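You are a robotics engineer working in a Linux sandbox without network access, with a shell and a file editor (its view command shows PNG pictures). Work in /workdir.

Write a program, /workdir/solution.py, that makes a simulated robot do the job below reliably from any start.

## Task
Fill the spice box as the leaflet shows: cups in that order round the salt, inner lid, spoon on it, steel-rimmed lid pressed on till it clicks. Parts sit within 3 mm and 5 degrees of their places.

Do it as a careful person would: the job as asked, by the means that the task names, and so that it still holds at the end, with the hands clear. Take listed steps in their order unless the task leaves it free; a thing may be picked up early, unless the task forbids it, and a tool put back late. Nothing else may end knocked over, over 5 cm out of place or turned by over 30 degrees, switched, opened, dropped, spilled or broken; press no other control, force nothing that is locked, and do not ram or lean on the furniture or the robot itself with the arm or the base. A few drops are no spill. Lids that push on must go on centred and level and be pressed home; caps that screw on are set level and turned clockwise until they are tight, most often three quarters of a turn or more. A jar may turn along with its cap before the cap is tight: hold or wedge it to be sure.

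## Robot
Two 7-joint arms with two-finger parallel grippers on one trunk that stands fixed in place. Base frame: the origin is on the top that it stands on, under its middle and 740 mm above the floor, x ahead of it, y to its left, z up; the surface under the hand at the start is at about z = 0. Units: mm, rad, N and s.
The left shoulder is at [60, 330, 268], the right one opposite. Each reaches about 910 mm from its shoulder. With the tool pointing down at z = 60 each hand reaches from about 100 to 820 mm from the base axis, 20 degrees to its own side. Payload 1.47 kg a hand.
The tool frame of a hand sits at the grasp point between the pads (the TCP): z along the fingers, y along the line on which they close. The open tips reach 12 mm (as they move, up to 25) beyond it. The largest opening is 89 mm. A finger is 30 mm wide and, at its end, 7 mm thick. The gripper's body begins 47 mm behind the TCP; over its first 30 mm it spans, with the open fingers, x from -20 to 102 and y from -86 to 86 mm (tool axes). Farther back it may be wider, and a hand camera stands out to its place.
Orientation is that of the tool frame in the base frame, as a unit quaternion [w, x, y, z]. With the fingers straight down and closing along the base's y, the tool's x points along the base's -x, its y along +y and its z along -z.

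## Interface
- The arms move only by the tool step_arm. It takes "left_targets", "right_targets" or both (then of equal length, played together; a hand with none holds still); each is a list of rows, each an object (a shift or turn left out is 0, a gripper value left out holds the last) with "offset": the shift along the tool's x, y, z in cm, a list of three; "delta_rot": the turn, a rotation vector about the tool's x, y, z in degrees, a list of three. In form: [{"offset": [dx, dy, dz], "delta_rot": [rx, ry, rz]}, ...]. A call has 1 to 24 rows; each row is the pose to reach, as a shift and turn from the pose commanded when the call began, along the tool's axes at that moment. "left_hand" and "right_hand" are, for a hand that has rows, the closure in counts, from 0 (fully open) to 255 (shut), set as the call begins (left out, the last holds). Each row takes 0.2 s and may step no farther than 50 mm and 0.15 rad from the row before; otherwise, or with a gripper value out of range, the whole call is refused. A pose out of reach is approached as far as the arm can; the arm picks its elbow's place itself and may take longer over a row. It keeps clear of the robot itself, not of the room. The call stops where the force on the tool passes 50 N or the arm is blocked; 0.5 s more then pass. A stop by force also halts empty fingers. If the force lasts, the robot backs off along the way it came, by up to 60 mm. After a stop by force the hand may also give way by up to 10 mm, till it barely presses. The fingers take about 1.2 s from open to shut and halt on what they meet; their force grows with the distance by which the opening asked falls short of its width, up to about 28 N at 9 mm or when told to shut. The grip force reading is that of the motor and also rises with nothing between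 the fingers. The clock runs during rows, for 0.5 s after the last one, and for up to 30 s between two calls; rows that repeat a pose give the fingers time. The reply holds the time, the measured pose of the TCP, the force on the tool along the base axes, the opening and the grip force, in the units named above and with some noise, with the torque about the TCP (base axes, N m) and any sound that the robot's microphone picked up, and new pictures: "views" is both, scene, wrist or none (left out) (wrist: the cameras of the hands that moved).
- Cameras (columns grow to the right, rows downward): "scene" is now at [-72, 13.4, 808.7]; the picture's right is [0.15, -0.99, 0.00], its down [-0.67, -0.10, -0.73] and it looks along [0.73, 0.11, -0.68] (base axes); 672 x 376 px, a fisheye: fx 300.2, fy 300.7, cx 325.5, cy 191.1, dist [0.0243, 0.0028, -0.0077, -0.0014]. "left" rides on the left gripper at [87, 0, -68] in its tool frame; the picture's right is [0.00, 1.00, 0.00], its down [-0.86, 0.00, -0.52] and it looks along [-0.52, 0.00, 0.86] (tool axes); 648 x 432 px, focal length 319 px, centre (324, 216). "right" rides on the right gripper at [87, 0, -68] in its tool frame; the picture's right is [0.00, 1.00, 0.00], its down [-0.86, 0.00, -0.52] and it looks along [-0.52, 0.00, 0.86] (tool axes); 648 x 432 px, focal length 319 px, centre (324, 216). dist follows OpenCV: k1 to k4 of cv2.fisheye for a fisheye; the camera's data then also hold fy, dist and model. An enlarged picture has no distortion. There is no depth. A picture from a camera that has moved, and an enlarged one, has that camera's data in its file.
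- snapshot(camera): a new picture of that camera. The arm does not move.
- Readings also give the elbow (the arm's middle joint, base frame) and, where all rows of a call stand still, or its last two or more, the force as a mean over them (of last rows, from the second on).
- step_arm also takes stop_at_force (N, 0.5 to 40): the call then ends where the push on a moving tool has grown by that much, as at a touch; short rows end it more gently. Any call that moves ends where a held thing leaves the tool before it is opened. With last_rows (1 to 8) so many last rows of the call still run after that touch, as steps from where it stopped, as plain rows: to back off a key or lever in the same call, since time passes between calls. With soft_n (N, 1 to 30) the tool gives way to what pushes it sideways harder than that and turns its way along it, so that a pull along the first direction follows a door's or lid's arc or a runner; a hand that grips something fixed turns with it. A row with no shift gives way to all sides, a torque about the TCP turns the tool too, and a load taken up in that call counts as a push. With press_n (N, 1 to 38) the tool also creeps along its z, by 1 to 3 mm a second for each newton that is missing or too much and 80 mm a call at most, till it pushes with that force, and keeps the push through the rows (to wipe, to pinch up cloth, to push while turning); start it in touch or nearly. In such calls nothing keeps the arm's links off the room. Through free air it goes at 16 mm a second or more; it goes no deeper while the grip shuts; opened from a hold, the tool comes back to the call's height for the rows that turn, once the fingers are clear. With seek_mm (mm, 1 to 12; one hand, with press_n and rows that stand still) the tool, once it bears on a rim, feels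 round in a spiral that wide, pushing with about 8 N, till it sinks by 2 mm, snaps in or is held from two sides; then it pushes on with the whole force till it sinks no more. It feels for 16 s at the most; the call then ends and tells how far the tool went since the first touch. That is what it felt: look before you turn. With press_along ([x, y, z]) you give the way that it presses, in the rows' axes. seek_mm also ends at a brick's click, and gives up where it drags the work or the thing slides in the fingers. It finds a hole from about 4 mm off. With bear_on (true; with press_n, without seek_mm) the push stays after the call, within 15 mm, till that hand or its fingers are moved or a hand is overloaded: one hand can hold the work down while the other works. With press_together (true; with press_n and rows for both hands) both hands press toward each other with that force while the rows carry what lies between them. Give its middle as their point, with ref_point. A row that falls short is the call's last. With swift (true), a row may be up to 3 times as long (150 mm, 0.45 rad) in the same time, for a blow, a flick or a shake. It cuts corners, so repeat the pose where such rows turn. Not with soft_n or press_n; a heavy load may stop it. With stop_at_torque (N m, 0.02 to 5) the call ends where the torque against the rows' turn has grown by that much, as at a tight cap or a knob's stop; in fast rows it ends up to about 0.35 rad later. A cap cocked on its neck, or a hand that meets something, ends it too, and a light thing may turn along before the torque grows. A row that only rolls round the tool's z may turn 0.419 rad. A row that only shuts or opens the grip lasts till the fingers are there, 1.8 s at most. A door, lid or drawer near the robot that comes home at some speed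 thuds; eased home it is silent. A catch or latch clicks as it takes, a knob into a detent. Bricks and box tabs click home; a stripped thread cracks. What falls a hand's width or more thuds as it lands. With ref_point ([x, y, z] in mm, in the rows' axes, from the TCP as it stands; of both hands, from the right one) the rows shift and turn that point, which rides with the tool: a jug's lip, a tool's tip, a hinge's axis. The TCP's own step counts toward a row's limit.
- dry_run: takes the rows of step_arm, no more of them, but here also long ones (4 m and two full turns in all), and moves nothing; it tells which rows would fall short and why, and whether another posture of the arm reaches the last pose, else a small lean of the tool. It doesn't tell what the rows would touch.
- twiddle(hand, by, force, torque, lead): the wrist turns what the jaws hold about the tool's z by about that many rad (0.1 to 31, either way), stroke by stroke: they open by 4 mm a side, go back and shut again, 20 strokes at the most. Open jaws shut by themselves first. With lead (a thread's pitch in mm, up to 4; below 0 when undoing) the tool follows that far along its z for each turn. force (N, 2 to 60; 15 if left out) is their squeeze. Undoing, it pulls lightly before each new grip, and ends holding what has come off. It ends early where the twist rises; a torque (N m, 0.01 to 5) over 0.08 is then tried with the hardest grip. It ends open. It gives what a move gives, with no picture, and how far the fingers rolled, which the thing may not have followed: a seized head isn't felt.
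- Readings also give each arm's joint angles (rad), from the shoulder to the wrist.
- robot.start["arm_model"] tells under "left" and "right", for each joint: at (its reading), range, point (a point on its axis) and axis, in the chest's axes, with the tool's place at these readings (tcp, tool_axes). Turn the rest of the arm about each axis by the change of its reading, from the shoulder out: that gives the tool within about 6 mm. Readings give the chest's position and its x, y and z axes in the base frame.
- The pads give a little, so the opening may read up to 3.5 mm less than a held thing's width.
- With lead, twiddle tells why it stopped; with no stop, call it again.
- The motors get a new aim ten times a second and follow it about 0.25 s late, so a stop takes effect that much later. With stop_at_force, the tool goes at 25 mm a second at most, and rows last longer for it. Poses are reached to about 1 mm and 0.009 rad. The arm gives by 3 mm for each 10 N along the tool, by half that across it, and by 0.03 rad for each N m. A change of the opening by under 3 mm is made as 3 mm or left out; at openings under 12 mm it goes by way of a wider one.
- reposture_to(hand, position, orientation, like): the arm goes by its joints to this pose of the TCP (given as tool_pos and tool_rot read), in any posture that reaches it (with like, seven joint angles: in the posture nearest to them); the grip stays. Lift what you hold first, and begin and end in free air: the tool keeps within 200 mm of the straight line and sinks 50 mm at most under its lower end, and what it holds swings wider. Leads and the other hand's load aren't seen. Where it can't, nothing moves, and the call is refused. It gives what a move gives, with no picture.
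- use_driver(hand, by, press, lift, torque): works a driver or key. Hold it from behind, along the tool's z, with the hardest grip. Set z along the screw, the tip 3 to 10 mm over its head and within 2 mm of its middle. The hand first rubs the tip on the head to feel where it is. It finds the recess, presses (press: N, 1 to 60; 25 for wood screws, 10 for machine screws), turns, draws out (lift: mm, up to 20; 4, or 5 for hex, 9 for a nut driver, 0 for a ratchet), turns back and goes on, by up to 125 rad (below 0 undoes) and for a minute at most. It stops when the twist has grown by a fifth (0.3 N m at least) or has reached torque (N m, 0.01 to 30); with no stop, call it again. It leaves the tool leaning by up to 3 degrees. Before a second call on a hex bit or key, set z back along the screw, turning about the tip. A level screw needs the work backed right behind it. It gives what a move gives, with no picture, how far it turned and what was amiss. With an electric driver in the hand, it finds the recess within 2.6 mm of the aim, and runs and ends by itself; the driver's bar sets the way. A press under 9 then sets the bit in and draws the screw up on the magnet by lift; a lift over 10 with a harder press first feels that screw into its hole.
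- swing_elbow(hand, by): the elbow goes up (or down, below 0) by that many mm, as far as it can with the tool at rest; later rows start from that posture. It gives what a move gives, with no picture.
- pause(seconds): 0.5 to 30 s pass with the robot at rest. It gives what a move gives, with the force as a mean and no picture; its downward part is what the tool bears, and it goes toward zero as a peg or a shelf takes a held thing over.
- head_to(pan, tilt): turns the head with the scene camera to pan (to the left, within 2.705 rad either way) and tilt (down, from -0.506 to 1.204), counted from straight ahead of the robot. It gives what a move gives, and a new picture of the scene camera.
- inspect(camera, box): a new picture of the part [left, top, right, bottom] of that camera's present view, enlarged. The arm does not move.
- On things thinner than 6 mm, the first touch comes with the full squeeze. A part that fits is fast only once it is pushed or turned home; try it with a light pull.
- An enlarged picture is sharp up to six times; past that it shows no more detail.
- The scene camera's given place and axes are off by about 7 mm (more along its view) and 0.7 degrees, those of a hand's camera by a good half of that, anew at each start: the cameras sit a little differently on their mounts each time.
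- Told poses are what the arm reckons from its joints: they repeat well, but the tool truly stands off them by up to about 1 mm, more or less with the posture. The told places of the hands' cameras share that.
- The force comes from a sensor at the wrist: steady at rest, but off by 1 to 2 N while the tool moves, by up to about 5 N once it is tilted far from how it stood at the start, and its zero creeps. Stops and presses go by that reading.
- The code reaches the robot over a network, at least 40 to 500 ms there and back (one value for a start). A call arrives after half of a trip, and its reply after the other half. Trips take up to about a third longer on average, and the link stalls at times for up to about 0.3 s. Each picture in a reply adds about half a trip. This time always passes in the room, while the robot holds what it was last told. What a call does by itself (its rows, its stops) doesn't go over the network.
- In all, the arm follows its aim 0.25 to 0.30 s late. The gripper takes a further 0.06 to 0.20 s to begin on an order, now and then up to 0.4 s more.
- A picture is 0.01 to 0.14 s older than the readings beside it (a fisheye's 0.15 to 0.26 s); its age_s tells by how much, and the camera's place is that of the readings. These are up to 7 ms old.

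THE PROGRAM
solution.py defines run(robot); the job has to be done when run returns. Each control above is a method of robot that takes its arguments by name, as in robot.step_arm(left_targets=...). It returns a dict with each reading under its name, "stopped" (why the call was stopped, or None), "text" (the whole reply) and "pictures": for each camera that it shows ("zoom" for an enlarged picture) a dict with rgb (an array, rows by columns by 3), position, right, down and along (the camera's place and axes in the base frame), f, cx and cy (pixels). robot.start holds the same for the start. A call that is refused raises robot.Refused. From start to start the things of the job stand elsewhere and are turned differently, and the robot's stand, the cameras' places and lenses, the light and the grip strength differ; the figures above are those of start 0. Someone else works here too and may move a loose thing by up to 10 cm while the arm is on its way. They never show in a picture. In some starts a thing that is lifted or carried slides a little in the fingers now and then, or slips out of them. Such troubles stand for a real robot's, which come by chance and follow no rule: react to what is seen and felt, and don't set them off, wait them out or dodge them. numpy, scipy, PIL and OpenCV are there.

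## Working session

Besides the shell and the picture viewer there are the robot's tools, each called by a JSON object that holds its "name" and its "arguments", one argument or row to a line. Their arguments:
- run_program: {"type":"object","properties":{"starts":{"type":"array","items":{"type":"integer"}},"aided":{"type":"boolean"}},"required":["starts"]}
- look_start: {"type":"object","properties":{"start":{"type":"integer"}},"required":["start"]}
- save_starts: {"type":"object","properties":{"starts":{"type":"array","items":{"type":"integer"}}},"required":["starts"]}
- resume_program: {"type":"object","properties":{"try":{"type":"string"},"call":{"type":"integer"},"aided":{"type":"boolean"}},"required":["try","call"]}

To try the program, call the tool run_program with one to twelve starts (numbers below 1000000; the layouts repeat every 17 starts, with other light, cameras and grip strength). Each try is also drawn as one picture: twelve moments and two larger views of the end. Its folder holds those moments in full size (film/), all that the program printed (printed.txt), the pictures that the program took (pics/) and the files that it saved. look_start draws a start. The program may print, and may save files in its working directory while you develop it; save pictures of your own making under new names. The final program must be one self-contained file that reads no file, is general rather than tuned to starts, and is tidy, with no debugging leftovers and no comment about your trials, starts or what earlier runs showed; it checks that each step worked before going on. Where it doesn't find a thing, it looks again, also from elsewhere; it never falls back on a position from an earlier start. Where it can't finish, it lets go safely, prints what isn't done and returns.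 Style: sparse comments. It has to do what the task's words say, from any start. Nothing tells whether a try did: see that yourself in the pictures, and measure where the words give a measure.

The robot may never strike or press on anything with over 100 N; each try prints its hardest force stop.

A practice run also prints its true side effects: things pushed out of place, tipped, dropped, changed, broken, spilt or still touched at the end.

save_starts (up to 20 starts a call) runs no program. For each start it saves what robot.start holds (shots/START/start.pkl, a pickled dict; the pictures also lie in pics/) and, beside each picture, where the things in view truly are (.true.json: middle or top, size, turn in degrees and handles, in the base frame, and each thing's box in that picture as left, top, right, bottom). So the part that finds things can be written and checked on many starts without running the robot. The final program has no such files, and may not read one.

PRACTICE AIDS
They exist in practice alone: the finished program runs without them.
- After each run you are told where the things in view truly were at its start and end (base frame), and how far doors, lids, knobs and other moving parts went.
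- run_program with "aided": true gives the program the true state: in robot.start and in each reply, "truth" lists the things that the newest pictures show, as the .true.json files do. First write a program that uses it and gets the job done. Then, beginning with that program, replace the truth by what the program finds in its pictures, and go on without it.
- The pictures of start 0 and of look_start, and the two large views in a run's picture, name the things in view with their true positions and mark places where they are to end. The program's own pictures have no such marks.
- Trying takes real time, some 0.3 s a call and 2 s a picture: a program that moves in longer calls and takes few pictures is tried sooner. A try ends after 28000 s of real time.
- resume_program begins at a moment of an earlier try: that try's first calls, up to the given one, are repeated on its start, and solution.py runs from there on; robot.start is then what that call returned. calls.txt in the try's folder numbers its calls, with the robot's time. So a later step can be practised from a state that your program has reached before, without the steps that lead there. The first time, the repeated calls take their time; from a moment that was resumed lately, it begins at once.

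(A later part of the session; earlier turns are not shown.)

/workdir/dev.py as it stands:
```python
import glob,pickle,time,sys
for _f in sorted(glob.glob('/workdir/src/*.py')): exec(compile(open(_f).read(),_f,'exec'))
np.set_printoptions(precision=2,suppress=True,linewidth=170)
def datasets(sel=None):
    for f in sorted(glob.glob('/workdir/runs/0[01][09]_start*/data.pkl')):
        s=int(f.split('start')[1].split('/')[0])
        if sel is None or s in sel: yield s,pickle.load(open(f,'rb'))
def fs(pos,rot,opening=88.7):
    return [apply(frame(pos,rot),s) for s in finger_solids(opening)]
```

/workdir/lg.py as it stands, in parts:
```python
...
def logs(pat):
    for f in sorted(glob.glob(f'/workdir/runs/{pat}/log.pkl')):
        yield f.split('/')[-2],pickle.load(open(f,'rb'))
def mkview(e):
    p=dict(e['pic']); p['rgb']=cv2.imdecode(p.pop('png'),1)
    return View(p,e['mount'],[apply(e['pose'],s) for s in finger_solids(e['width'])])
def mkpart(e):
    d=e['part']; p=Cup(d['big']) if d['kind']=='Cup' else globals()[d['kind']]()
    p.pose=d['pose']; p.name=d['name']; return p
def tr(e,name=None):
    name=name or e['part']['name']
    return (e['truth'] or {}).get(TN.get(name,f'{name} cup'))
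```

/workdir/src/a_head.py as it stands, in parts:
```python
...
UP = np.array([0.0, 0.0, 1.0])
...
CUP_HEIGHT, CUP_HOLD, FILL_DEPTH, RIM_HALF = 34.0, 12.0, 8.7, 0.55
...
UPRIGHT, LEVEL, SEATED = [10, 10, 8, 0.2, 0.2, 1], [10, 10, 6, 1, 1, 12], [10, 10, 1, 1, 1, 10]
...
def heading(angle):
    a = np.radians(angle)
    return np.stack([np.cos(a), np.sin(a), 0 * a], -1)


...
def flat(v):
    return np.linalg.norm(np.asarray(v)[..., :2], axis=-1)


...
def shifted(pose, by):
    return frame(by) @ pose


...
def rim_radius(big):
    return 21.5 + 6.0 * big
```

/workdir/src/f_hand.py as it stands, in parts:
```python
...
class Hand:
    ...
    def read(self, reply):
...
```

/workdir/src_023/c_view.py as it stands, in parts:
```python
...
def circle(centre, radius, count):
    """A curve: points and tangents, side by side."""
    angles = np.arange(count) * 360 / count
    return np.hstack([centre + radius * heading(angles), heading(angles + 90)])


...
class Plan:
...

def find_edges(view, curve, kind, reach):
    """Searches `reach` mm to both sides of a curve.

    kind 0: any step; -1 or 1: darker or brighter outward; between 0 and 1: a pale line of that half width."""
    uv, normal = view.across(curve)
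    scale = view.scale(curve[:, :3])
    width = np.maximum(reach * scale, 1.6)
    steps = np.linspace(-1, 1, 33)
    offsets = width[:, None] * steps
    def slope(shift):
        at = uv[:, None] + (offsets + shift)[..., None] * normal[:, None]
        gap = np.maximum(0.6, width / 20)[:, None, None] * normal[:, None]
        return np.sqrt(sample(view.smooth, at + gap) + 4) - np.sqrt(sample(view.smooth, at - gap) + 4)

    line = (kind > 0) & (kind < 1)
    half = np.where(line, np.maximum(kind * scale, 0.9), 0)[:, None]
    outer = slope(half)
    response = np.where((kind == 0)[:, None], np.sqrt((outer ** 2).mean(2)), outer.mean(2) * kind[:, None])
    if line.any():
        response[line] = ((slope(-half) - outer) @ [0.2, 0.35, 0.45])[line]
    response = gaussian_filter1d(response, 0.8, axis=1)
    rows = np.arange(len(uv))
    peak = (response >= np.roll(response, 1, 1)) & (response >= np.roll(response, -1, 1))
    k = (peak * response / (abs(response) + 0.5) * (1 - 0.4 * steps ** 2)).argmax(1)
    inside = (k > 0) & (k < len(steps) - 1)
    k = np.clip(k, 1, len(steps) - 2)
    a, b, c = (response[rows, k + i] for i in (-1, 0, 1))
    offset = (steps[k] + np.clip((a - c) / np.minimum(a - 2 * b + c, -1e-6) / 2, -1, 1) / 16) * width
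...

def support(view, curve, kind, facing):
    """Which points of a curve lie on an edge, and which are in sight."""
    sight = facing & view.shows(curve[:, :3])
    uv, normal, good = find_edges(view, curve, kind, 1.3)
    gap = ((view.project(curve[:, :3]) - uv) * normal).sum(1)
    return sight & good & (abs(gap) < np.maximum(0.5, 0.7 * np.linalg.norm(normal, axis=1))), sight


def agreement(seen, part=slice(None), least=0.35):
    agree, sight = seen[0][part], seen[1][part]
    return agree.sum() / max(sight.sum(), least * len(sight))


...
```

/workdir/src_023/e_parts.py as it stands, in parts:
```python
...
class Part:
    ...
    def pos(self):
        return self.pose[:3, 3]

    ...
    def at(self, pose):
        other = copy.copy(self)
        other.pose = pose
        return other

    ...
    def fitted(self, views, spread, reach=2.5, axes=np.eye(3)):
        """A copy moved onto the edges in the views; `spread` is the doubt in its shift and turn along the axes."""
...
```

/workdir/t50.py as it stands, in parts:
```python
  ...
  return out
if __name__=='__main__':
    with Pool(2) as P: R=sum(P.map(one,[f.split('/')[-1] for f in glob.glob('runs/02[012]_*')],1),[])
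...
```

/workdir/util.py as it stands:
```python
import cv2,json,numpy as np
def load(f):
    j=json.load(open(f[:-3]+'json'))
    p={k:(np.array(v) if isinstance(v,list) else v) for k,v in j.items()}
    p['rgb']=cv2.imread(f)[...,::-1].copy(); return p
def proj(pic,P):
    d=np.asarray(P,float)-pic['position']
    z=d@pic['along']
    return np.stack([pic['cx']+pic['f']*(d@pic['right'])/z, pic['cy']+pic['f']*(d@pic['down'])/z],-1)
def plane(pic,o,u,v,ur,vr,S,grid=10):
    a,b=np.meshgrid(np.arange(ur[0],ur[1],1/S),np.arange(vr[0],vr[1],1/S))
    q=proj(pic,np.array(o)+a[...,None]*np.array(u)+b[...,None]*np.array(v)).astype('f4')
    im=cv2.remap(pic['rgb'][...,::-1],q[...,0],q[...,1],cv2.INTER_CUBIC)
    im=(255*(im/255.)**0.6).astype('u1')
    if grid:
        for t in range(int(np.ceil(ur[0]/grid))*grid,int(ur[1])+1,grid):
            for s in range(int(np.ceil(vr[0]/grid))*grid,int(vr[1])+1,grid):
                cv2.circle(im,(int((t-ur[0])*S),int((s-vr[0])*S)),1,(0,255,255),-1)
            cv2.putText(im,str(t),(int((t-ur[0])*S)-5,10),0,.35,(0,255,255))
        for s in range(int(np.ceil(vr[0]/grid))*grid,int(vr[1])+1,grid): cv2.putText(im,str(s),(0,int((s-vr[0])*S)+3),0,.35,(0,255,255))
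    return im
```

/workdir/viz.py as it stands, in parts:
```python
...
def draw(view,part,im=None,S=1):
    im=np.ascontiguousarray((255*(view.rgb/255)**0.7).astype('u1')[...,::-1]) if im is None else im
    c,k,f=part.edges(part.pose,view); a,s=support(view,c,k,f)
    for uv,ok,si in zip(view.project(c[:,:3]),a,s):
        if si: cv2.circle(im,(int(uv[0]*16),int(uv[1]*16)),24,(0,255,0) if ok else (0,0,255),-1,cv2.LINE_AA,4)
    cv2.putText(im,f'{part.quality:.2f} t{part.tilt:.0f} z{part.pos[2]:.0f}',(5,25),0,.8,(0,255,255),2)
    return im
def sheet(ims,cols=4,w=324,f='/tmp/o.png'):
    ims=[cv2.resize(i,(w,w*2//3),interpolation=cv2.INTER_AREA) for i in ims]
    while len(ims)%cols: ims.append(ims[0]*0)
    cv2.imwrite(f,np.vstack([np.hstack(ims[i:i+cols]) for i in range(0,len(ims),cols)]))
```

```bash
cd /workdir && for s in 217 219; do grep -v "^   spot" runs/028_start$s/printed.txt | cut -c1-220 | sed -n '/DONE cumin/,$p' | head -16; echo; done; grep -A16 "DONE cumin" runs/028*/printed.txt runs/023*/printed.txt | grep "confirm\|box" | cut -d- -f2- | awk '{printf "%s | ", $0; if (NR%10==0) print ""}' | cut -c1-420
```

```text
DONE cumin seed 435.1
   box 0.59 [339.87 -49.75  12.23   0.52]
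   confirm [ 0.6  0.8 -0.8] 0.2 0.78
   confirm [ 0.9 -0.5 -0.7] 0.1 0.83
   confirm [-0.6 -0.2 -0.8] 0.3 0.89
   confirm [ 0.4  0.7 -0.6] 0.1 0.8
   confirm [ 0.9 -0.3 -1. ] 0.1 0.86
   confirm [ 0.4  0.6 -0.7] 0.1 0.84
   confirm [-0.1 -0.4 -1.1] 0.0 0.95
   confirm [ 0.2 -0.1  1.1] 0.6 0.53
   see urad dal [293.6  -3.7  40.9] 0.0 0.77
      colour [ 0.07  0.17  4.84 -3.01] 1 [ 1. 19.]
Trying again: there was no way to take the urad dal
   see urad dal [293.6  -3.7  40.8] 0.0 0.78
      colour [ 0.07  0.17  4.77 -3.  ] 1 [ 1. 18.]
Trying again: there was no way to take the urad dal

DONE cumin seed 474.8
   box 0.53 [340.08  49.29  11.95   0.38]
   confirm [-0.7  0.4 -0.5] 0.1 0.85
   confirm [ 0.1 -0.3 -0.6] 0.3 0.9
   confirm [ 0.2  0.2 -0.3] 0.1 0.84
   confirm [ 0.4 -0.  -0.5] 0.2 0.8
   confirm [-1.6 -0.8 -0.2] 0.2 0.84
   confirm [ 0.1 -0.  -0.1] 0.2 0.86
   confirm [ 0.3 -0.9 -1.3] 0.0 1.0
   confirm [ 0.9  0.5 -0.5] 0.2 0.88
   confirm [0.3 0.4 1.1] 0.6 0.5
   see urad dal [294.1  95.8  41.4] 0.0 0.76
      colour [ 0.09  0.18  4.86 -3.03] 1 [ 1. 16.]
Trying again: there was no way to take the urad dal
   see urad dal [294.1  95.9  41. ] 0.0 0.77
      colour [ 0.09  0.18  4.85 -3.04] 1 [ 1. 16.]

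   box 0.65 [340.38 -48.41  12.29   0.71] |    confirm [ 0.5 -0.3 -0.9] 0.1 0.99 |    confirm [-0.7  0.6 -0.7] 0.3 0.91 |    confirm [-0.5  1.1 -0.8] 0.1 0.86 |    confirm [ 0.3  0.4 -0.6] 0.0 0.79 |    confirm [ 0.3  0.3 -0.6] 0.1 0.85 |    confirm [-0.4 -1.1 -0.5] 0.2 0.86 |    confirm [-0.   0.3 -0.5] 0.1 0.86 |    confirm [-1.2  0.5 -0.5] 0.2 0.85 |    confirm [ 0.6  1.3 -1.2] 0.4 0.98 | 
   box 0.68 [339.16 -49.54  12.33  -0.07] |    box 0.54 [341.59 -50.1   11.92  -0.34] |    confirm [ 1.  -0.3 -0.9] 0.2 0.87 |    confirm [ 0.8  0.6 -1. ] 0.1 0.85 |    confirm [ 0.5  0.4 -1. ] 0.3 0.81 |    confirm [ 0.1  0.7 -0.6] 0.1 0.83 |    confirm [-0.5 -0.8 -0.9] 0.0 0.88 |    confirm [ 0.2  0.  -0.9] 0.3 0.9 |    confirm [ 0.1  1.1 -0.6] 0.1 0.8 |    confirm [-0.7 -0.5 -1.2] 0.0 0.99 | 
   confirm [-0.7  0.6 -1.2] 0.3 0.94 |    box 0.49 [340.64 -49.23  12.05  -0.48] |    box 0.64 [ 341.13 -149.42   12.23   -0.26] |    confirm [-0.5  0.6 -0.8] 0.3 0.92 |    confirm [ 0.5 -0.9 -1.3] 0.0 0.98 |    confirm [ 0.4  0.3 -1. ] 0.1 0.85 |    confirm [ 0.4  0.3 -0.8] 0.1 0.83 |    confirm [-0.1 -0.3 -0.7] 0.2 0.85 |    confirm [ 0.5  0.8 -0.6] 0.2 0.82 |    confirm [-0.9  0.1 -0.6] 0.2 0.84 | 
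   confirm [-0.1  0.3 -0.9] 0.1 0.96 |    confirm [-0.3  0.5 -0.8] 0.1 0.88 |    box 0.61 [340.14 149.51  11.82  -0.57] |    confirm [-0.1 -0.4 -0.5] 0.3 0.87 |    confirm [ 0.8 -0.9 -0.7] 0.3 0.93 |    confirm [ 0.5  0.8 -0.3] 0.2 0.8 |    confirm [-0.8 -0.6 -0.1] 0.3 0.89 |    confirm [ 0.  -0.2 -1.3] 0.8 0.98 |    confirm [ 0.4 -0.  -0.2] 0.3 0.85 |    confirm [ 0.2  0.3 -0.7] 0.1 0.85 | 
   confirm [ 0.2 -0.1 -1.3] 0.0 0.98 |    confirm [ 0.8  0.1 -0.6] 0.0 0.85 |    box 0.61 [340.26 149.18  12.08  -0.32] |    box 0.59 [339.87 -49.75  12.23   0.52] |    confirm [ 0.6  0.8 -0.8] 0.2 0.78 |    confirm [ 0.9 -0.5 -0.7] 0.1 0.83 |    confirm [-0.6 -0.2 -0.8] 0.3 0.89 |    confirm [ 0.4  0.7 -0.6] 0.1 0.8 |    confirm [ 0.9 -0.3 -1. ] 0.1 0.86 |    confirm [ 0.4  0.6 -0.7] 0.1 0.84 | 
   confirm [-0.1 -0.4 -1.1] 0.0 0.95 |    confirm [ 0.2 -0.1  1.1] 0.6 0.53 |    box 0.53 [340.08  49.29  11.95   0.38] |    confirm [-0.7  0.4 -0.5] 0.1 0.85 |    confirm [ 0.1 -0.3 -0.6] 0.3 0.9 |    confirm [ 0.2  0.2 -0.3] 0.1 0.84 |    confirm [ 0.4 -0.  -0.5] 0.2 0.8 |    confirm [-1.6 -0.8 -0.2] 0.2 0.84 |    confirm [ 0.1 -0.  -0.1] 0.2 0.86 |    confirm [ 0.3 -0.9 -1.3] 0.0 1.0 | 
   confirm [ 0.9  0.5 -0.5] 0.2 0.88 |    confirm [0.3 0.4 1.1] 0.6 0.5 |    box 0.72 [339.87 -50.63  12.47  -0.43] |    confirm [-0.3 -0.1 -1.5] 0.5 0.93 |    confirm [ 0.4  0.1 -1.3] 0.4 0.91 |    confirm [-0.1 -0.1 -0.9] 0.3 0.86 |    confirm [ 0.2 -0.4 -1.3] 0.1 0.97 |    confirm [ 0.2  0.5 -1.4] 0.3 0.89 |    confirm [ 0.4  0.  -0.9] 0.1 0.86 |    confirm [-0.4  1.3 -0.7] 0.2 0.81 | 
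   confirm [-0.2  1.1 -0.9] 0.3 0.84 |    confirm [-0.1 -0.4 -0.8] 0.1 0.77 |    box 0.72 [338.72 -50.18  12.22  -0.31] |    box 0.66 [ 339.2  -149.5    12.17    0.11] |    confirm [ 0.3  0.1 -1.2] 0.0 0.99 |    confirm [-0.1 -0.7 -0.7] 0.2 0.9 |    confirm [ 0.8 -0.4 -0.7] 0.2 0.86 |    confirm [ 0.3  0.3 -0.9] 0.1 0.88 |    confirm [-0.2 -0.1 -0.8] 0.1 0.81 |    confirm [-0.8  0.1 -0.5] 0.2 0.85 | 
   confirm [-1.   0.1 -0.6] 0.2 0.83 |    confirm [ 0.4 -0.3 -1. ] 0.2 0.93 |    confirm [-0.  -0.9 -1. ] 0.1 0.87 |    box 0.68 [ 338.43 -150.64   11.95    0.32] |    box 0.57 [339.63 -49.38  12.32  -0.37] |    confirm [-0.   0.7 -1.5] 0.0 0.92 |    confirm [-0.2 -0.6  1.2] 0.8 0.57 |    confirm [-0.2 -0.1 -1.4] 0.4 0.89 |    confirm [-0.5 -1.  -1.1] 0.4 0.84 |    confirm [ 1.1 -0.8 -1.5] 0.5 0.83 | 
   confirm [-0.   1.  -0.9] 0.2 0.82 |    confirm [ 0.4  0.4 -1.1] 0.3 0.8 |    confirm [ 0.7  0.3 -1.2] 0.2 0.83 |    confirm [ 0.1 -0.5 -1. ] 0.1 0.79 |    box 0.57 [338.88 -49.64  12.56  -0.37] |    box 0.56 [340.5  -49.08  11.99  -0.16] |    confirm [-0.5 -0.  -0.2] 0.2 0.81 |    confirm [-0.6  0.2 -0.4] 0.3 0.87 |    confirm [ 0.6  0.1 -0.2] 0.2 0.85 |    confirm [ 0.5 -0.1 -0.2] 0.2 0.87 | 
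   confirm [-0.   0.6 -0.3] 0.2 0.82 |    confirm [ 0.9  0.6 -0.7] 0.2 0.87 |    confirm [ 0.6  0.6 -0.6] 0.2 0.89 |    confirm [ 0.6  0.5 -1.2] 0.7 0.97 |    confirm [ 0.6  0.7 -0.8] 0.0 0.98 |    box 0.57 [340.98 -50.26  11.66  -0.48] |    box 0.58 [341.5  -51.54  11.82   0.71] |    confirm [ 0.7  0.7 -1.1] 0.0 1.0 |    confirm [ 0.3  0.4 -1.4] 0.6 0.96 |    confirm [-0.1  0.  -0.7] 0.2 0.8 | 
   confirm [ 0.   0.1 -0.8] 0.4 0.93 |    confirm [-1.  -0.1 -0.1] 0.5 0.85 |    confirm [-0.6  0.6 -1. ] 0.1 0.83 |    confirm [ 0.3 -1.1 -0.5] 0.3 0.88 |    confirm [-0.8  0.1 -0.9] 0.3 0.82 |    confirm [-0.  -0.3 -0.3] 0.3 0.8 |    box 0.67 [339.94 -50.83  12.21   0.24] |    box 0.53 [ 340.46 -147.3    12.34   -1.03] |    confirm [-0.2  0.2 -1.4] 0.5 0.94 |    confirm [-0.1  0.8 -0.9] 0.1 0.79 | 
   confirm [-0.1 -0.2 -1. ] 0.3 0.86 |    confirm [ 1.1 -0.2 -1.6] 0.0 0.99 |    confirm [ 1.7 -0.4 -1.4] 0.3 0.87 |    confirm [-0.6 -0.9 -1.6] 0.4 0.86 |    confirm [ 0.3 -0.6 -1. ] 0.2 0.81 |    confirm [-0.7 -0.3 -1.1] 0.1 0.84 |    confirm [ 0.  -0.4 -1.1] 0.1 0.83 |    box 0.53 [ 338.99 -150.09   11.61   -0.61] |    box 0.77 [339.83 -49.92  11.86  -0.63] |    confirm [ 0.8 -0.  -0.2] 0.4 0.82 | 
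   confirm [ 0.2  0.3 -0.2] 0.3 0.85 |    confirm [ 0.3 -0.6 -0.8] 0.2 0.87 |    confirm [ 0.4  0.4 -1.1] 0.1 0.99 |    confirm [ 0.4 -0.  -0.7] 0.4 0.9 |    confirm [ 0.1  0.3 -0.8] 0.2 0.79 |    confirm [ 0.3 -0.4 -0.6] 0.1 0.85 |    confirm [ 0.6 -0.2 -1. ] 0.1 0.97 |    confirm [ 0.1 -0.9 -0.8] 0.1 0.9 |    box 0.52 [341.7  -98.91  12.09  -0.78] |    confirm [-0.1  0.5 -0.7] 0.2 0.86 | 
   confirm [ 0.4 -0.3 -0.9] 0.3 0.9 |    confirm [ 0.6  0.7 -1.1] 0.0 0.98 |    confirm [ 0.6  1.1 -0.6] 0.3 0.85 |    confirm [ 0.1 -1.5 -1. ] 0.1 0.91 |    confirm [-0.8  0.  -0.9] 0.1 0.82 |    confirm [-0.3  0.5 -1.3] 0.5 0.93 |    confirm [-0.6 -0.  -0.6] 0.2 0.82 |    confirm [-0.9  1.  -0.8] 0.1 0.84 |    box 0.53 [340.25 -99.73  12.33  -0.78] |    box 0.46 [ 340.2  -149.78   12.02   -0.5 ] | 
   confirm [ 1.   0.5 -1.1] 0.0 0.99 |    confirm [ 1.1  0.3 -0.7] 0.2 0.87 |    confirm [-0.3  0.9 -0.6] 0.1 0.86 |    confirm [ 0.   0.1 -0.7] 0.2 0.93 |    confirm [-0.9 -0.4 -0.2] 0.2 0.88 |    confirm [ 0.1 -0.1 -0.5] 0.1 0.83 |    confirm [ 0.7 -0.6 -0.3] 0.1 0.84 |    confirm [ 0.8 -0.4 -0.9] 0.5 0.93 |    confirm [ 0.7  0.3 -0.5] 0.2 0.92 |    box 0.63 [ 340.36 -150.45   12.19   -1.04] | 
   box 0.59 [353.43 -66.56  12.16  -1.76] |    confirm [ 0.2 -0.5 -1.3] 0.6 0.9 |    confirm [ 0.5 -0.4 -1.2] 0.2 0.89 |    confirm [-0.5  0.4 -0.9] 0.1 0.81 |    confirm [ 0.4  0.2 -1. ] 0.2 0.81 |    confirm [-1.6  0.1 -0.9] 0.2 0.83 |    confirm [ 0.4 -0.7 -1.1] 0.3 0.81 |    confirm [ 0.2  0.2 -1.2] 0.1 0.98 |    confirm [ 0.3 -0.1 -1.1] 0.2 0.9 |    confirm [ 0.  -0.3 -0.7] 0.1 0.84 | 
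   box 0.57 [353.65 -67.52  11.91  -1.6 ] |    box 0.69 [ 340.92 -149.45   12.41    0.22] |    confirm [-0.1 -0.3 -1.3] 0.1 0.95 |    confirm [-0.3  0.8 -0.6] 0.2 0.82 |    confirm [ 0.9  0.3 -0.9] 0.2 0.85 |    confirm [ 0.2  0.5 -0.9] 0.3 0.82 |    confirm [ 0.8  0.5 -0.8] 0.2 0.86 |    confirm [ 0.1  0.3 -0.7] 0.1 0.81 |    confirm [ 0.2  0.2 -1.2] 0.3 0.92 |    confirm [ 0.  -0.7 -1. ] 0.2 0.88 | 
   confirm [-0.2 -0.7 -1.3] 0.3 0.86 |    box 0.53 [339.51 -48.9   12.39  -0.09] |    confirm [ 0.3  0.2 -1.2] 0.2 0.82 |    confirm [ 0.2  0.7 -1.5] 0.3 0.87 |    confirm [ 0.2 -1.1 -1.1] 0.4 0.85 |    confirm [-0.4  0.8 -1.3] 0.5 0.95 |    confirm [ 0.  -0.3 -1.3] 0.1 0.96 |    confirm [-0.6  0.3 -1.1] 0.2 0.83 |    confirm [ 0.3 -0.8 -1.5] 0.4 0.86 |    confirm [ 0.8  0.1 -1.2] 0.2 0.85 | 
   confirm [-0.   1.3 -1.1] 0.3 0.8 |    box 0.53 [338.72 -49.4   12.25  -0.35] |    box 0.47 [340.69 -49.85  12.22   0.07] |    confirm [-0.2 -0.9 -1.2] 0.5 0.84 |    confirm [ 0.7  0.3 -1.5] 0.0 1.0 |    confirm [-0.9 -0.6 -1.3] 0.4 0.82 |    confirm [-0.5  1.1 -1.2] 0.2 0.84 |    confirm [-0.5  0.5 -0.9] 0.1 0.87 |    confirm [ 0.2 -0.  -1. ] 0.0 0.82 |    confirm [-0.1 -0.3 -1.4] 0.3 0.88 | 
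   confirm [ 0.6 -0.1 -1.6] 0.4 0.87 |    confirm [-0.3 -0.5 -1.7] 0.6 0.92 |    box 0.5 [341.12 -49.11  12.59   0.39] |    box 0.55 [338.69  50.85  11.72   0.33] |    confirm [-0.  -0.1 -0.3] 0.3 0.85 |    confirm [ 0.3  0.6 -0.5] 0.0 0.86 |    confirm [ 0.1 -1.1 -0.4] 0.6 0.87 |    confirm [ 0.8 -0.2 -0.8] 0.0 0.83 |    confirm [ 0.9 -0.2 -0.6] 0.1 0.8 |    confirm [-0.5 -0.1 -0.2] 0.2 0.81 | 
   confirm [ 0.9  0.1 -0.1] 0.4 0.86 |    confirm [-0.2  0.9 -0.9] 0.3 0.96 |    confirm [-0.1 -0.  -1.2] 0.1 0.98 |    box 0.55 [338.04  50.14  12.14   0.29] | 
```

```bash
cd /workdir && cat lg.py viz.py | head -80
```

```text
from viz import *
TN={'inner lid':'flat inner lid','spoon':'brass spice spoon','steel-rimmed lid':'deep window lid'}
def logs(pat):
    for f in sorted(glob.glob(f'/workdir/runs/{pat}/log.pkl')):
        yield f.split('/')[-2],pickle.load(open(f,'rb'))
def mkview(e):
    p=dict(e['pic']); p['rgb']=cv2.imdecode(p.pop('png'),1)
    return View(p,e['mount'],[apply(e['pose'],s) for s in finger_solids(e['width'])])
def mkpart(e):
    d=e['part']; p=Cup(d['big']) if d['kind']=='Cup' else globals()[d['kind']]()
    p.pose=d['pose']; p.name=d['name']; return p
def tr(e,name=None):
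    name=name or e['part']['name']
    return (e['truth'] or {}).get(TN.get(name,f'{name} cup'))
from dev import *
from util import load
def draw(view,part,im=None,S=1):
    im=np.ascontiguousarray((255*(view.rgb/255)**0.7).astype('u1')[...,::-1]) if im is None else im
    c,k,f=part.edges(part.pose,view); a,s=support(view,c,k,f)
    for uv,ok,si in zip(view.project(c[:,:3]),a,s):
        if si: cv2.circle(im,(int(uv[0]*16),int(uv[1]*16)),24,(0,255,0) if ok else (0,0,255),-1,cv2.LINE_AA,4)
    cv2.putText(im,f'{part.quality:.2f} t{part.tilt:.0f} z{part.pos[2]:.0f}',(5,25),0,.8,(0,255,255),2)
    return im
def sheet(ims,cols=4,w=324,f='/tmp/o.png'):
    ims=[cv2.resize(i,(w,w*2//3),interpolation=cv2.INTER_AREA) for i in ims]
    while len(ims)%cols: ims.append(ims[0]*0)
    cv2.imwrite(f,np.vstack([np.hstack(ims[i:i+cols]) for i in range(0,len(ims),cols)]))
```

```bash
cd /workdir && cat > t54.py <<'EOF'
from lg import *
ims=[]
for n,L in logs('028_start21[79]'):
    es=[e for e in L if 'review' in e['stack'] and 'work_on' not in e['stack']]
    print(n,[(e['stack'][:2],e['part'] and e['part']['name']) for e in es])
    for e in es:
        if e['part'] and e['part']['name']=='urad dal' and e['stack'][:2]==['zoom','confirm']:
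            v=mkview(e); p=mkpart(e)
            f=p.fitted([v],SEATED); print(p.pos,f.pos,f.quality,tr(e))
            ims+= [(255*(v.rgb/255)**0.7).astype('u1')[...,::-1].copy(),draw(v,f)]
sheet(ims,2,648)
EOF
python t54.py
```

```text
028_start217 [(['look', 'look_down'], None), (['look', 'confirm'], 'mustard seed'), (['zoom', 'confirm'], 'mustard seed'), (['look', 'confirm'], 'chilli powder'), (['zoom', 'confirm'], 'chilli powder'), (['look', 'confirm'], 'red lentil'), (['zoom', 'confirm'], 'red lentil'), (['look', 'confirm'], 'cardamom'), (['zoom', 'confirm'], 'cardamom'), (['look', 'confirm'], 'turmeric'), (['zoom', 'confirm'], 'turmeric'), (['look', 'confirm'], 'coriander seed'), (['zoom', 'confirm'], 'coriander seed'), (['look', 'confirm'], 'salt'), (['zoom', 'confirm'], 'salt'), (['look', 'confirm'], 'urad dal'), (['zoom', 'confirm'], 'urad dal'), (['look', 'locate'], 'urad dal'), (['zoom', 'sighting'], 'urad dal')]
[291.71  -2.45  33.23] [291.89  -2.56  34.29] 0.5294181034482758 {'name': 'urad dal cup', 'centre': [293.0, -3.0, 33.0], 'size': [44.0, 42.0, 34.0], 'yaw': -92.0, 'tilt': 0, 'foot_top_z': [16.0, 50.0]}
028_start219 [(['look', 'look_down'], None), (['look', 'confirm'], 'cardamom'), (['zoom', 'confirm'], 'cardamom'), (['look', 'confirm'], 'red lentil'), (['zoom', 'confirm'], 'red lentil'), (['look', 'confirm'], 'mustard seed'), (['zoom', 'confirm'], 'mustard seed'), (['look', 'confirm'], 'turmeric'), (['zoom', 'confirm'], 'turmeric'), (['look', 'confirm'], 'coriander seed'), (['zoom', 'confirm'], 'coriander seed'), (['look', 'confirm'], 'chilli powder'), (['zoom', 'confirm'], 'chilli powder'), (['look', 'confirm'], 'salt'), (['zoom', 'confirm'], 'salt'), (['look', 'confirm'], 'cumin seed'), (['zoom', 'confirm'], 'cumin seed'), (['look', 'confirm'], 'urad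 dal'), (['zoom', 'confirm'], 'urad dal'), (['look', 'locate'], 'urad dal'), (['zoom', 'sighting'], 'urad dal')]
[292.04  96.7   32.95] [292.32  97.1   34.  ] 0.49719827586206894 {'name': 'urad dal cup', 'centre': [293.0, 98.0, 33.0], 'size': [44.0, 42.0, 34.0], 'yaw': -64.0, 'tilt': 0, 'foot_top_z': [16.0, 50.0]}
```

View /tmp/o.png

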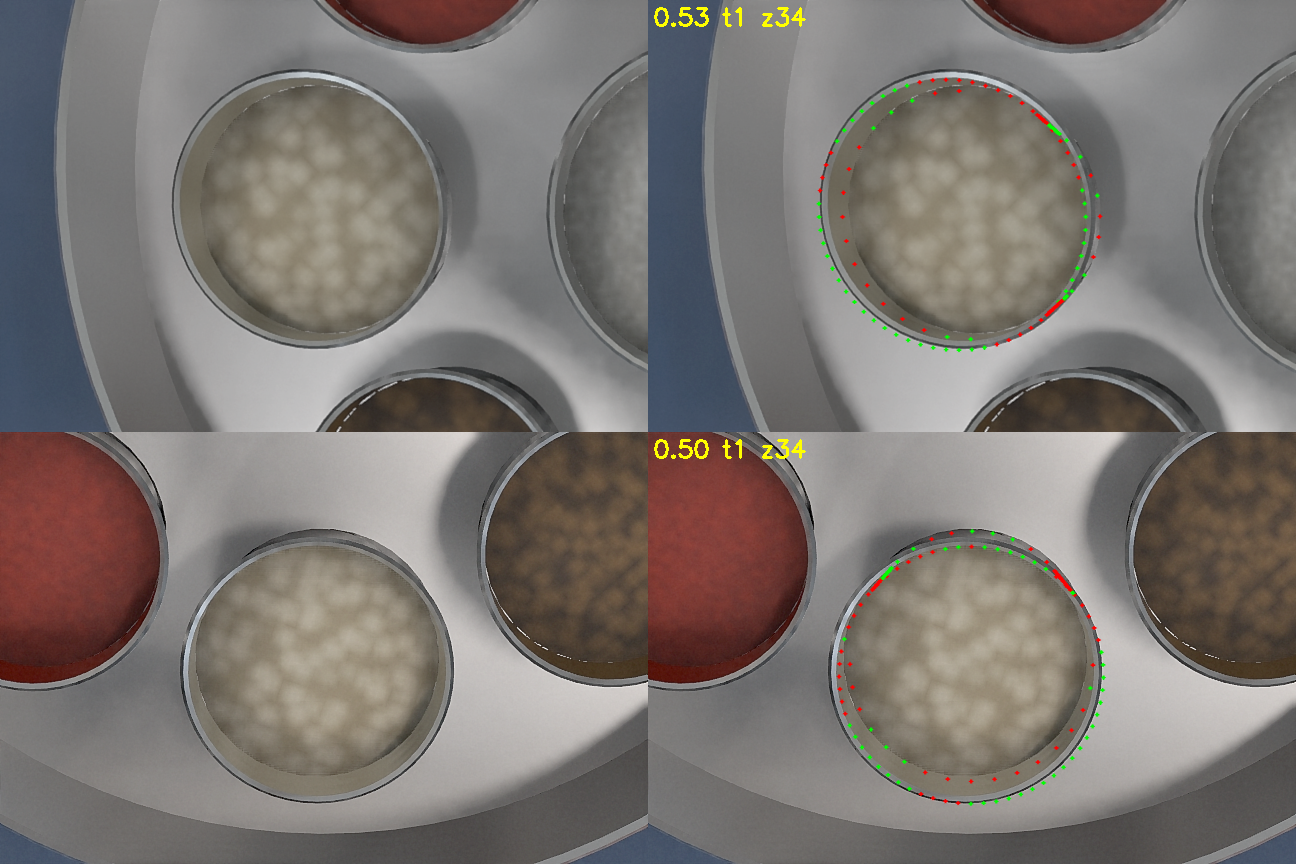

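```bash
cd /workdir && ls runs | wc -l; du -sh runs; ls runs/02[2-8]*/log.pkl | wc -l; cat > t55.py <<'EOF'
import os; os.environ['OMP_NUM_THREADS']='1'
from lg import *
import lg, dev, viz, multiprocessing as mp
src=open('/workdir/src/c_view.py').read()
old="response[line] = ((slope(-half) - outer) @ [0.2, 0.35, 0.45])[line]"
V={'old':old,
   'min2':"rise, fall = slope(-half) @ [0.2, 0.35, 0.45], -outer @ [0.2, 0.35, 0.45]; response[line] = (fall + np.minimum(rise, 2 * np.maximum(fall, 0)))[line]",
   'min3':"rise, fall = slope(-half) @ [0.2, 0.35, 0.45], -outer @ [0.2, 0.35, 0.45]; response[line] = (fall + np.minimum(rise, 3 * np.maximum(fall, 0) + 0.2))[line]",
   'min1':"rise, fall = slope(-half) @ [0.2, 0.35, 0.45], -outer @ [0.2, 0.35, 0.45]; response[line] = (fall + np.minimum(rise, np.maximum(fall, 0)))[line]",
   'half':"rise, fall = slope(-half) @ [0.2, 0.35, 0.45], -outer @ [0.2, 0.35, 0.45]; response[line] = (1.3*fall + 0.5*rise)[line]",
}
def use(k):
    i=src.index('def find_edges'); j=src.index('def support')
    exec(src[i:j].replace(old,V[k]),vars(dev))
def one(f):
    L=pickle.load(open(f,'rb')); out=[]
    for e in L:
        if e['stack'][:2]==['zoom','confirm'] and e['part']['kind']=='Cup':
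            t=tr(e)
            if not t or t['tilt']>3 or abs(t['centre'][2]-33)>1: continue
            v=mkview(e); p=mkpart(e); row=[]
            if flat(p.pos-t['centre'])>6: continue
            for k in V:
                use(k); g=p.fitted([v],SEATED); row.append([g.quality,flat(g.pos-t['centre']),g.pos[2]-p.pos[2]])
            out.append((f.split('/')[-2],p.name,'review' in e['stack'],row))
    return out
if __name__=='__main__':
    R=sum(mp.Pool(2).map(one,sorted(glob.glob('runs/02[2-8]*/log.pkl'))),[])
    A=np.array([r[3] for r in R]); print(len(A))
    for i,k in enumerate(V): print(k,np.percentile(A[:,i,0],[0,1,5,50]),np.percentile(A[:,i,1],[50,90,99,100]),np.percentile(A[:,i,2],[0,5,50,95,100]))
    for r in R:
        if min(x[0] for x in r[3])<0.68: print(r[:3],np.array(r[3])[:,0])
EOF
time python t55.py
```

```text
126
12G	runs
36
585
old [0.5  0.56 0.74 0.87] [1.02 1.92 2.84 3.29] [-1.72 -1.36 -0.68  0.6   2.49]
min2 [0.44 0.51 0.7  0.81] [0.99 1.89 2.67 3.25] [-2.08 -1.64 -1.04 -0.08  0.5 ]
min3 [0.47 0.58 0.73 0.84] [0.99 1.91 2.82 3.27] [-2.06 -1.56 -0.92 -0.01  1.52]
min1 [0.45 0.51 0.69 0.8 ] [0.97 1.87 2.7  3.25] [-2.2  -1.77 -1.16 -0.03  0.49]
half [0.51 0.58 0.73 0.86] [1.01 1.9  2.97 3.31] [-2.07 -1.72 -0.97  0.65  2.36]
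('022_start156', 'salt', False) [0.69 0.64 0.67 0.63 0.68]
('022_start159', 'cumin seed', True) [0.9  0.88 0.91 0.89 0.67]
('022_start161', 'cardamom', False) [0.85 0.69 0.8  0.68 0.82]
('022_start164', 'salt', False) [0.61 0.47 0.58 0.57 0.61]
('022_start165', 'salt', False) [0.66 0.51 0.54 0.49 0.58]
('022_start166', 'salt', False) [0.61 0.59 0.64 0.58 0.55]
('022_start167', 'coriander seed', False) [0.88 0.79 0.82 0.72 0.61]
('022_start168', 'turmeric', False) [0.77 0.75 0.78 0.73 0.68]
('022_start168', 'salt', True) [0.52 0.98 0.98 0.98 0.99]
('022_start169', 'salt', False) [0.66 0.68 0.72 0.6  0.51]
('022_start170', 'urad dal', False) [0.77 0.68 0.74 0.68 0.71]
('023_start171', 'mustard seed', False) [0.75 0.65 0.67 0.63 0.86]
('023_start171', 'coriander seed', True) [0.79 0.67 0.76 0.66 0.81]
('023_start172', 'salt', False) [0.55 0.64 0.66 0.63 0.54]
('023_start174', 'salt', False) [0.69 0.61 0.69 0.65 0.7 ]
('023_start176', 'salt', False) [0.75 0.7  0.75 0.68 0.77]
('023_start176', 'mustard seed', False) [0.66 0.68 0.56 0.62 0.7 ]
('023_start177', 'salt', False) [0.55 0.49 0.59 0.45 0.57]
('023_start180', 'salt', False) [0.59 0.44 0.62 0.52 0.58]
('023_start186', 'salt', False) [0.69 0.67 0.65 0.64 0.67]
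('028_start203', 'salt', False) [0.68 0.48 0.55 0.47 0.7 ]
('028_start204', 'salt', False) [0.66 0.56 0.65 0.5  0.62]
('028_start204', 'urad dal', False) [0.78 0.67 0.73 0.7  0.74]
('028_start211', 'salt', False) [0.63 0.49 0.58 0.49 0.6 ]
('028_start217', 'urad dal', False) [0.8  0.69 0.74 0.67 0.72]
('028_start217', 'urad dal', True) [0.53 0.86 0.87 0.86 0.87]
('028_start219', 'turmeric', False) [0.74 0.78 0.85 0.76 0.67]
('028_start219', 'urad dal', True) [0.5  0.94 0.94 0.94 0.96]
('028_start220', 'salt', False) [0.54 0.57 0.47 0.55 0.54]
('028_start228', 'salt', False) [0.64 0.6  0.67 0.59 0.61]
('028_start228', 'coriander seed', False) [0.84 0.73 0.71 0.73 0.63]
('028_start228', 'mustard seed', True) [0.81 0.73 0.71 0.67 0.79]
('028_start237', 'salt', False) [0.65 0.69 0.69 0.66 0.61]
('028_start237', 'urad dal', True) [0.57 0.88 0.88 0.88 0.88]
('028_start251', 'salt', False) [0.72 0.5  0.58 0.5  0.71]
('028_start251', 'chilli powder', False) [0.87 0.69 0.77 0.68 0.75]
('028_start254', 'salt', False) [0.63 0.6  0.61 0.51 0.61]
real	1m13.647s
user	1m44.321s
sys	0m3.171s
```

```bash
cd /workdir && cat > t54.py <<'EOF'
from lg import *
ims=[]
for pat in ('028_start220','023_start177','028_start203'):
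  for n,L in logs(pat):
    for e in L:
        if e['part'] and e['part']['name']=='salt' and e['stack'][:2]==['zoom','confirm'] and 'review' not in e['stack']:
            v=mkview(e); p=mkpart(e)
            f=p.fitted([v],SEATED); print(p.pos,f.pos,f.quality,tr(e)['centre'])
            ims+= [(255*(v.rgb/255)**0.7).astype('u1')[...,::-1].copy(),draw(v,f)]
sheet(ims,2,600)
EOF
python t54.py
```

```text
[339.05 -50.52  32.78] [338.93 -52.61  34.71] 0.5391649590163934 [340.0, -50.0, 33.0]
[ 340.88 -149.74   33.15] [ 339.83 -150.44   33.81] 0.549375 [340.0, -151.0, 33.0]
[ 340.87 -150.08   33.47] [ 340.89 -150.63   32.85] 0.8374999999999999 [340.0, -150.0, 33.0]
[339.69 -49.38  32.68] [340.05 -51.17  34.67] 0.676461693548387 [340.0, -50.0, 33.0]
```

View /tmp/o.png

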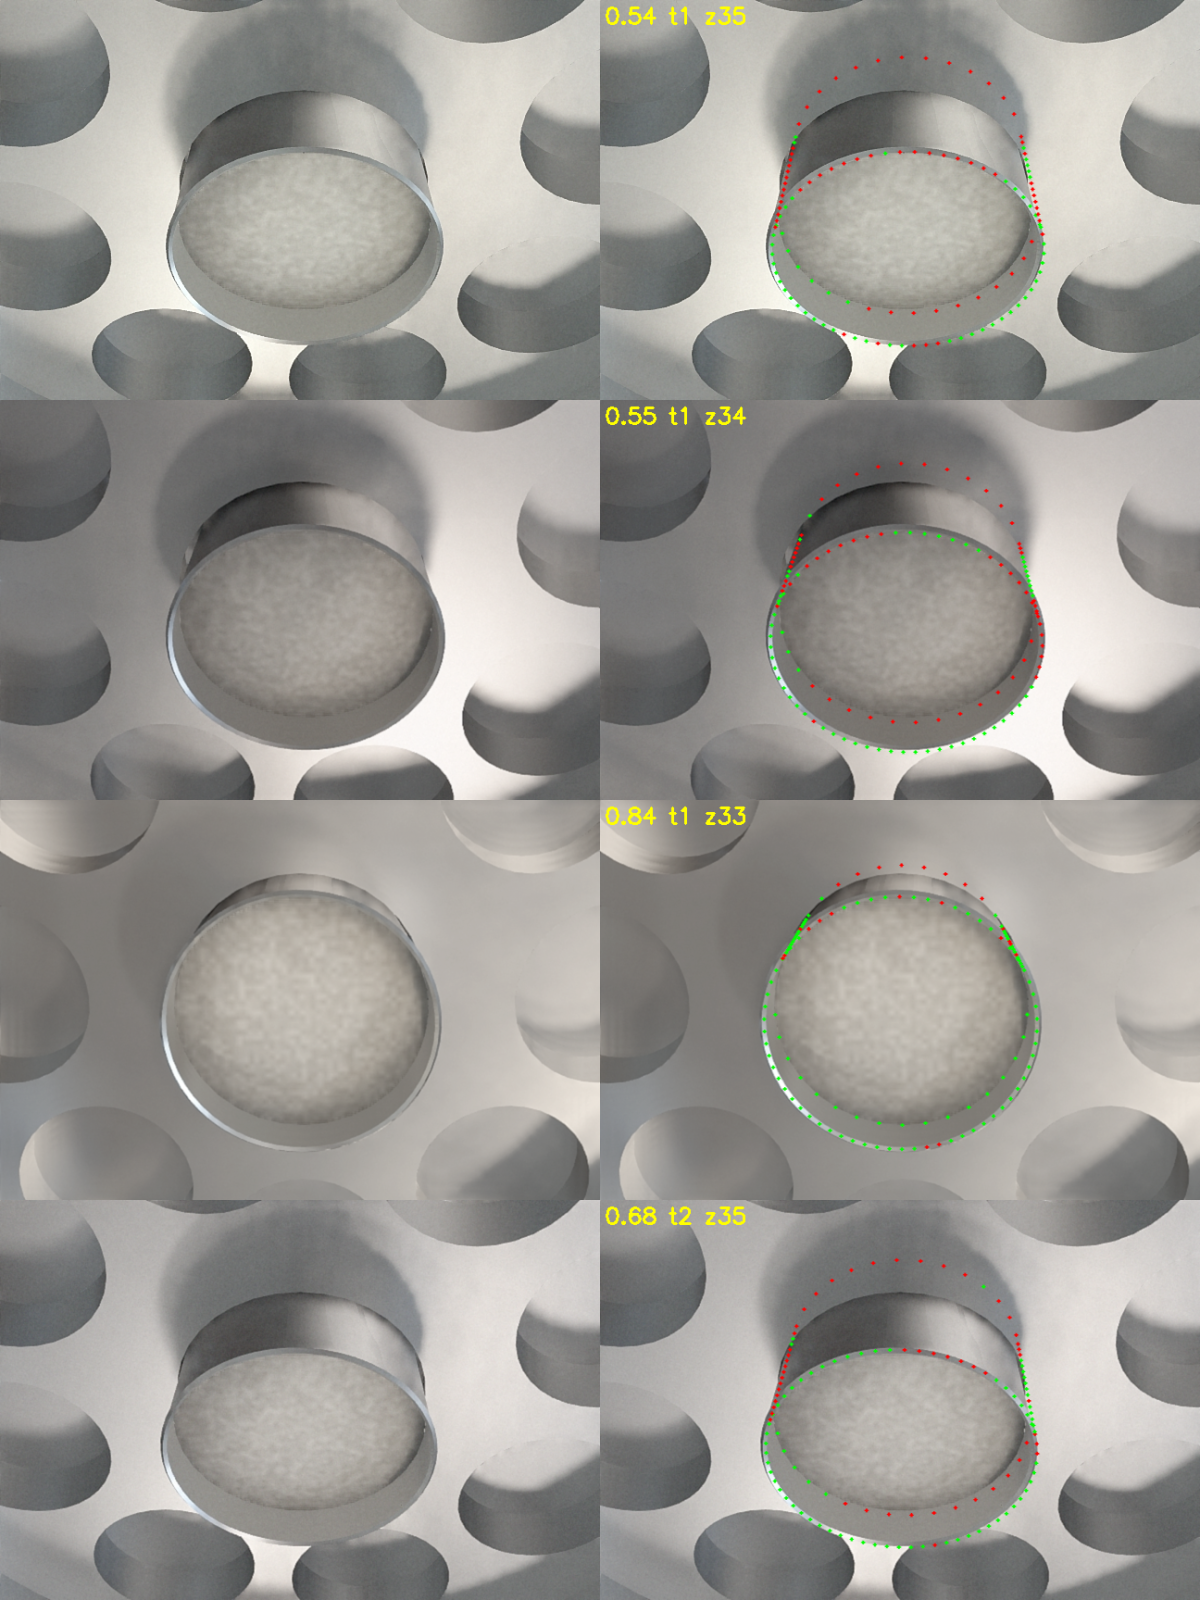

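```bash
cd /workdir && cat > t56.py <<'EOF'
import os; os.environ['OMP_NUM_THREADS']='1'
from lg import *
import multiprocessing as mp
class Outline(Cup):
    def curves(self,eye):
        r=rim_radius(self.big); top=CUP_HEIGHT/2
        c=np.vstack([circle(top*UP,r+RIM_HALF,64),circle(top*UP,r-RIM_HALF,64)])
        return c,np.zeros(128),np.ones(128,bool)
    def steering(self,count): return np.arange(count)<64
    def rate(self,seen): return agreement(seen,slice(64),0.6)
def multi(p,v):
    return max((p.at(shifted(p.pose,s)).fitted([v],SEATED,1.5) for s in [0*UP,*1.5*heading(np.arange(0,360,60))]),key=lambda g:g.quality)
def one(f):
    L=pickle.load(open(f,'rb')); out=[]
    for e in L:
        if e['stack'][:2]==['zoom','confirm'] and e['part']['kind']=='Cup':
            t=tr(e)
            v=mkview(e); p=mkpart(e); row=[]
            good=bool(t and t['tilt']<=3 and abs(t['centre'][2]-33)<=1 and flat(p.pos-t['centre'])<6)
            o=Outline(p.big); o.pose=p.pose
            for g in (p.fitted([v],SEATED),multi(p,v),o.fitted([v],SEATED),multi(o,v)):
                row.append([g.quality,flat(g.pos-p.pos),g.pos[2]-p.pos[2]])
            neg=[]
            for d in (6,10):
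                s=shifted(p.pose,d*heading(len(out)*77.))
                for g in (p.at(s).fitted([v],SEATED),multi(p.at(s),v),o.at(s).fitted([v],SEATED),multi(o.at(s),v)):
                    neg.append(g.quality*(flat(g.pos-s[:3,3])<3))
            out.append((f.split('/')[-2],p.name,'review' in e['stack'],good,row,neg,t and (t['centre'],t['tilt'])))
    return out
if __name__=='__main__':
    R=sum(mp.Pool(2).map(one,sorted(glob.glob('runs/02[2-8]*/log.pkl'))),[])
    A=np.array([r[4] for r in R if r[3]]); N=np.array([r[5] for r in R if r[3]]); print(len(A))
    for i in range(4): print(i,np.percentile(A[:,i,0],[0,1,5,50]),np.percentile(A[:,i,1],[50,90,99,100]),np.percentile(A[:,i,2],[0,5,50,95,100]),'neg',np.percentile(N[:,i],[50,95,100]),np.percentile(N[:,i+4],[50,95,100]))
    for r in R:
        if not r[3] or r[4][1][0]<0.66: print(r[:4],np.array(r[4])[:,0],np.array(r[4])[:,1],r[6])
EOF
time python t56.py
```

```text
585
0 [0.5  0.56 0.74 0.87] [0.72 1.25 1.78 2.17] [-1.72 -1.36 -0.68  0.6   2.49] neg [0.3  0.44 0.59] [0.25 0.38 0.52]
1 [0.62 0.66 0.79 0.88] [0.74 1.28 2.07 2.8 ] [-1.72 -1.31 -0.63  0.28  2.57] neg [0.35 0.48 0.59] [0.29 0.42 0.56]
2 [0.58 0.61 0.69 0.86] [0.62 1.12 1.63 2.16] [-2.92 -2.11 -0.77  0.57  1.29] neg [0.3  0.45 0.55] [0.26 0.41 0.59]
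3 [0.73 0.77 0.83 0.91] [0.83 1.46 2.   2.41] [-2.28 -2.01 -0.85  0.58  1.4 ] neg [0.36 0.48 0.59] [0.31 0.45 0.66]
('022_start166', 'salt', False, True) [0.61 0.63 0.91 0.91] [1.14 2.21 1.44 1.33] ([339.0, -50.0, 33.0], 0)
('022_start169', 'salt', False, True) [0.66 0.66 0.86 0.86] [1.86 1.41 1.6  1.64] ([340.0, -50.0, 33.0], 0)
('023_start172', 'salt', False, True) [0.55 0.63 0.86 0.88] [1.31 0.83 1.46 1.31] ([340.0, -50.0, 33.0], 0)
('028_start203', 'salt', False, True) [0.68 0.62 0.81 0.84] [1.83 0.79 1.72 1.71] ([340.0, -50.0, 33.0], 0)
('028_start211', 'salt', False, True) [0.63 0.62 0.94 0.94] [1.02 1.05 1.99 2.  ] ([340.0, -151.0, 33.0], 0)
('028_start220', 'salt', False, True) [0.54 0.64 0.8  0.86] [2.08 0.68 1.84 1.61] ([340.0, -50.0, 33.0], 0)
('028_start254', 'salt', False, True) [0.63 0.65 0.83 0.88] [1.74 1.65 1.42 0.69] ([341.0, -49.0, 33.0], 0)
real	4m48.636s
user	7m47.501s
sys	0m2.841s
```

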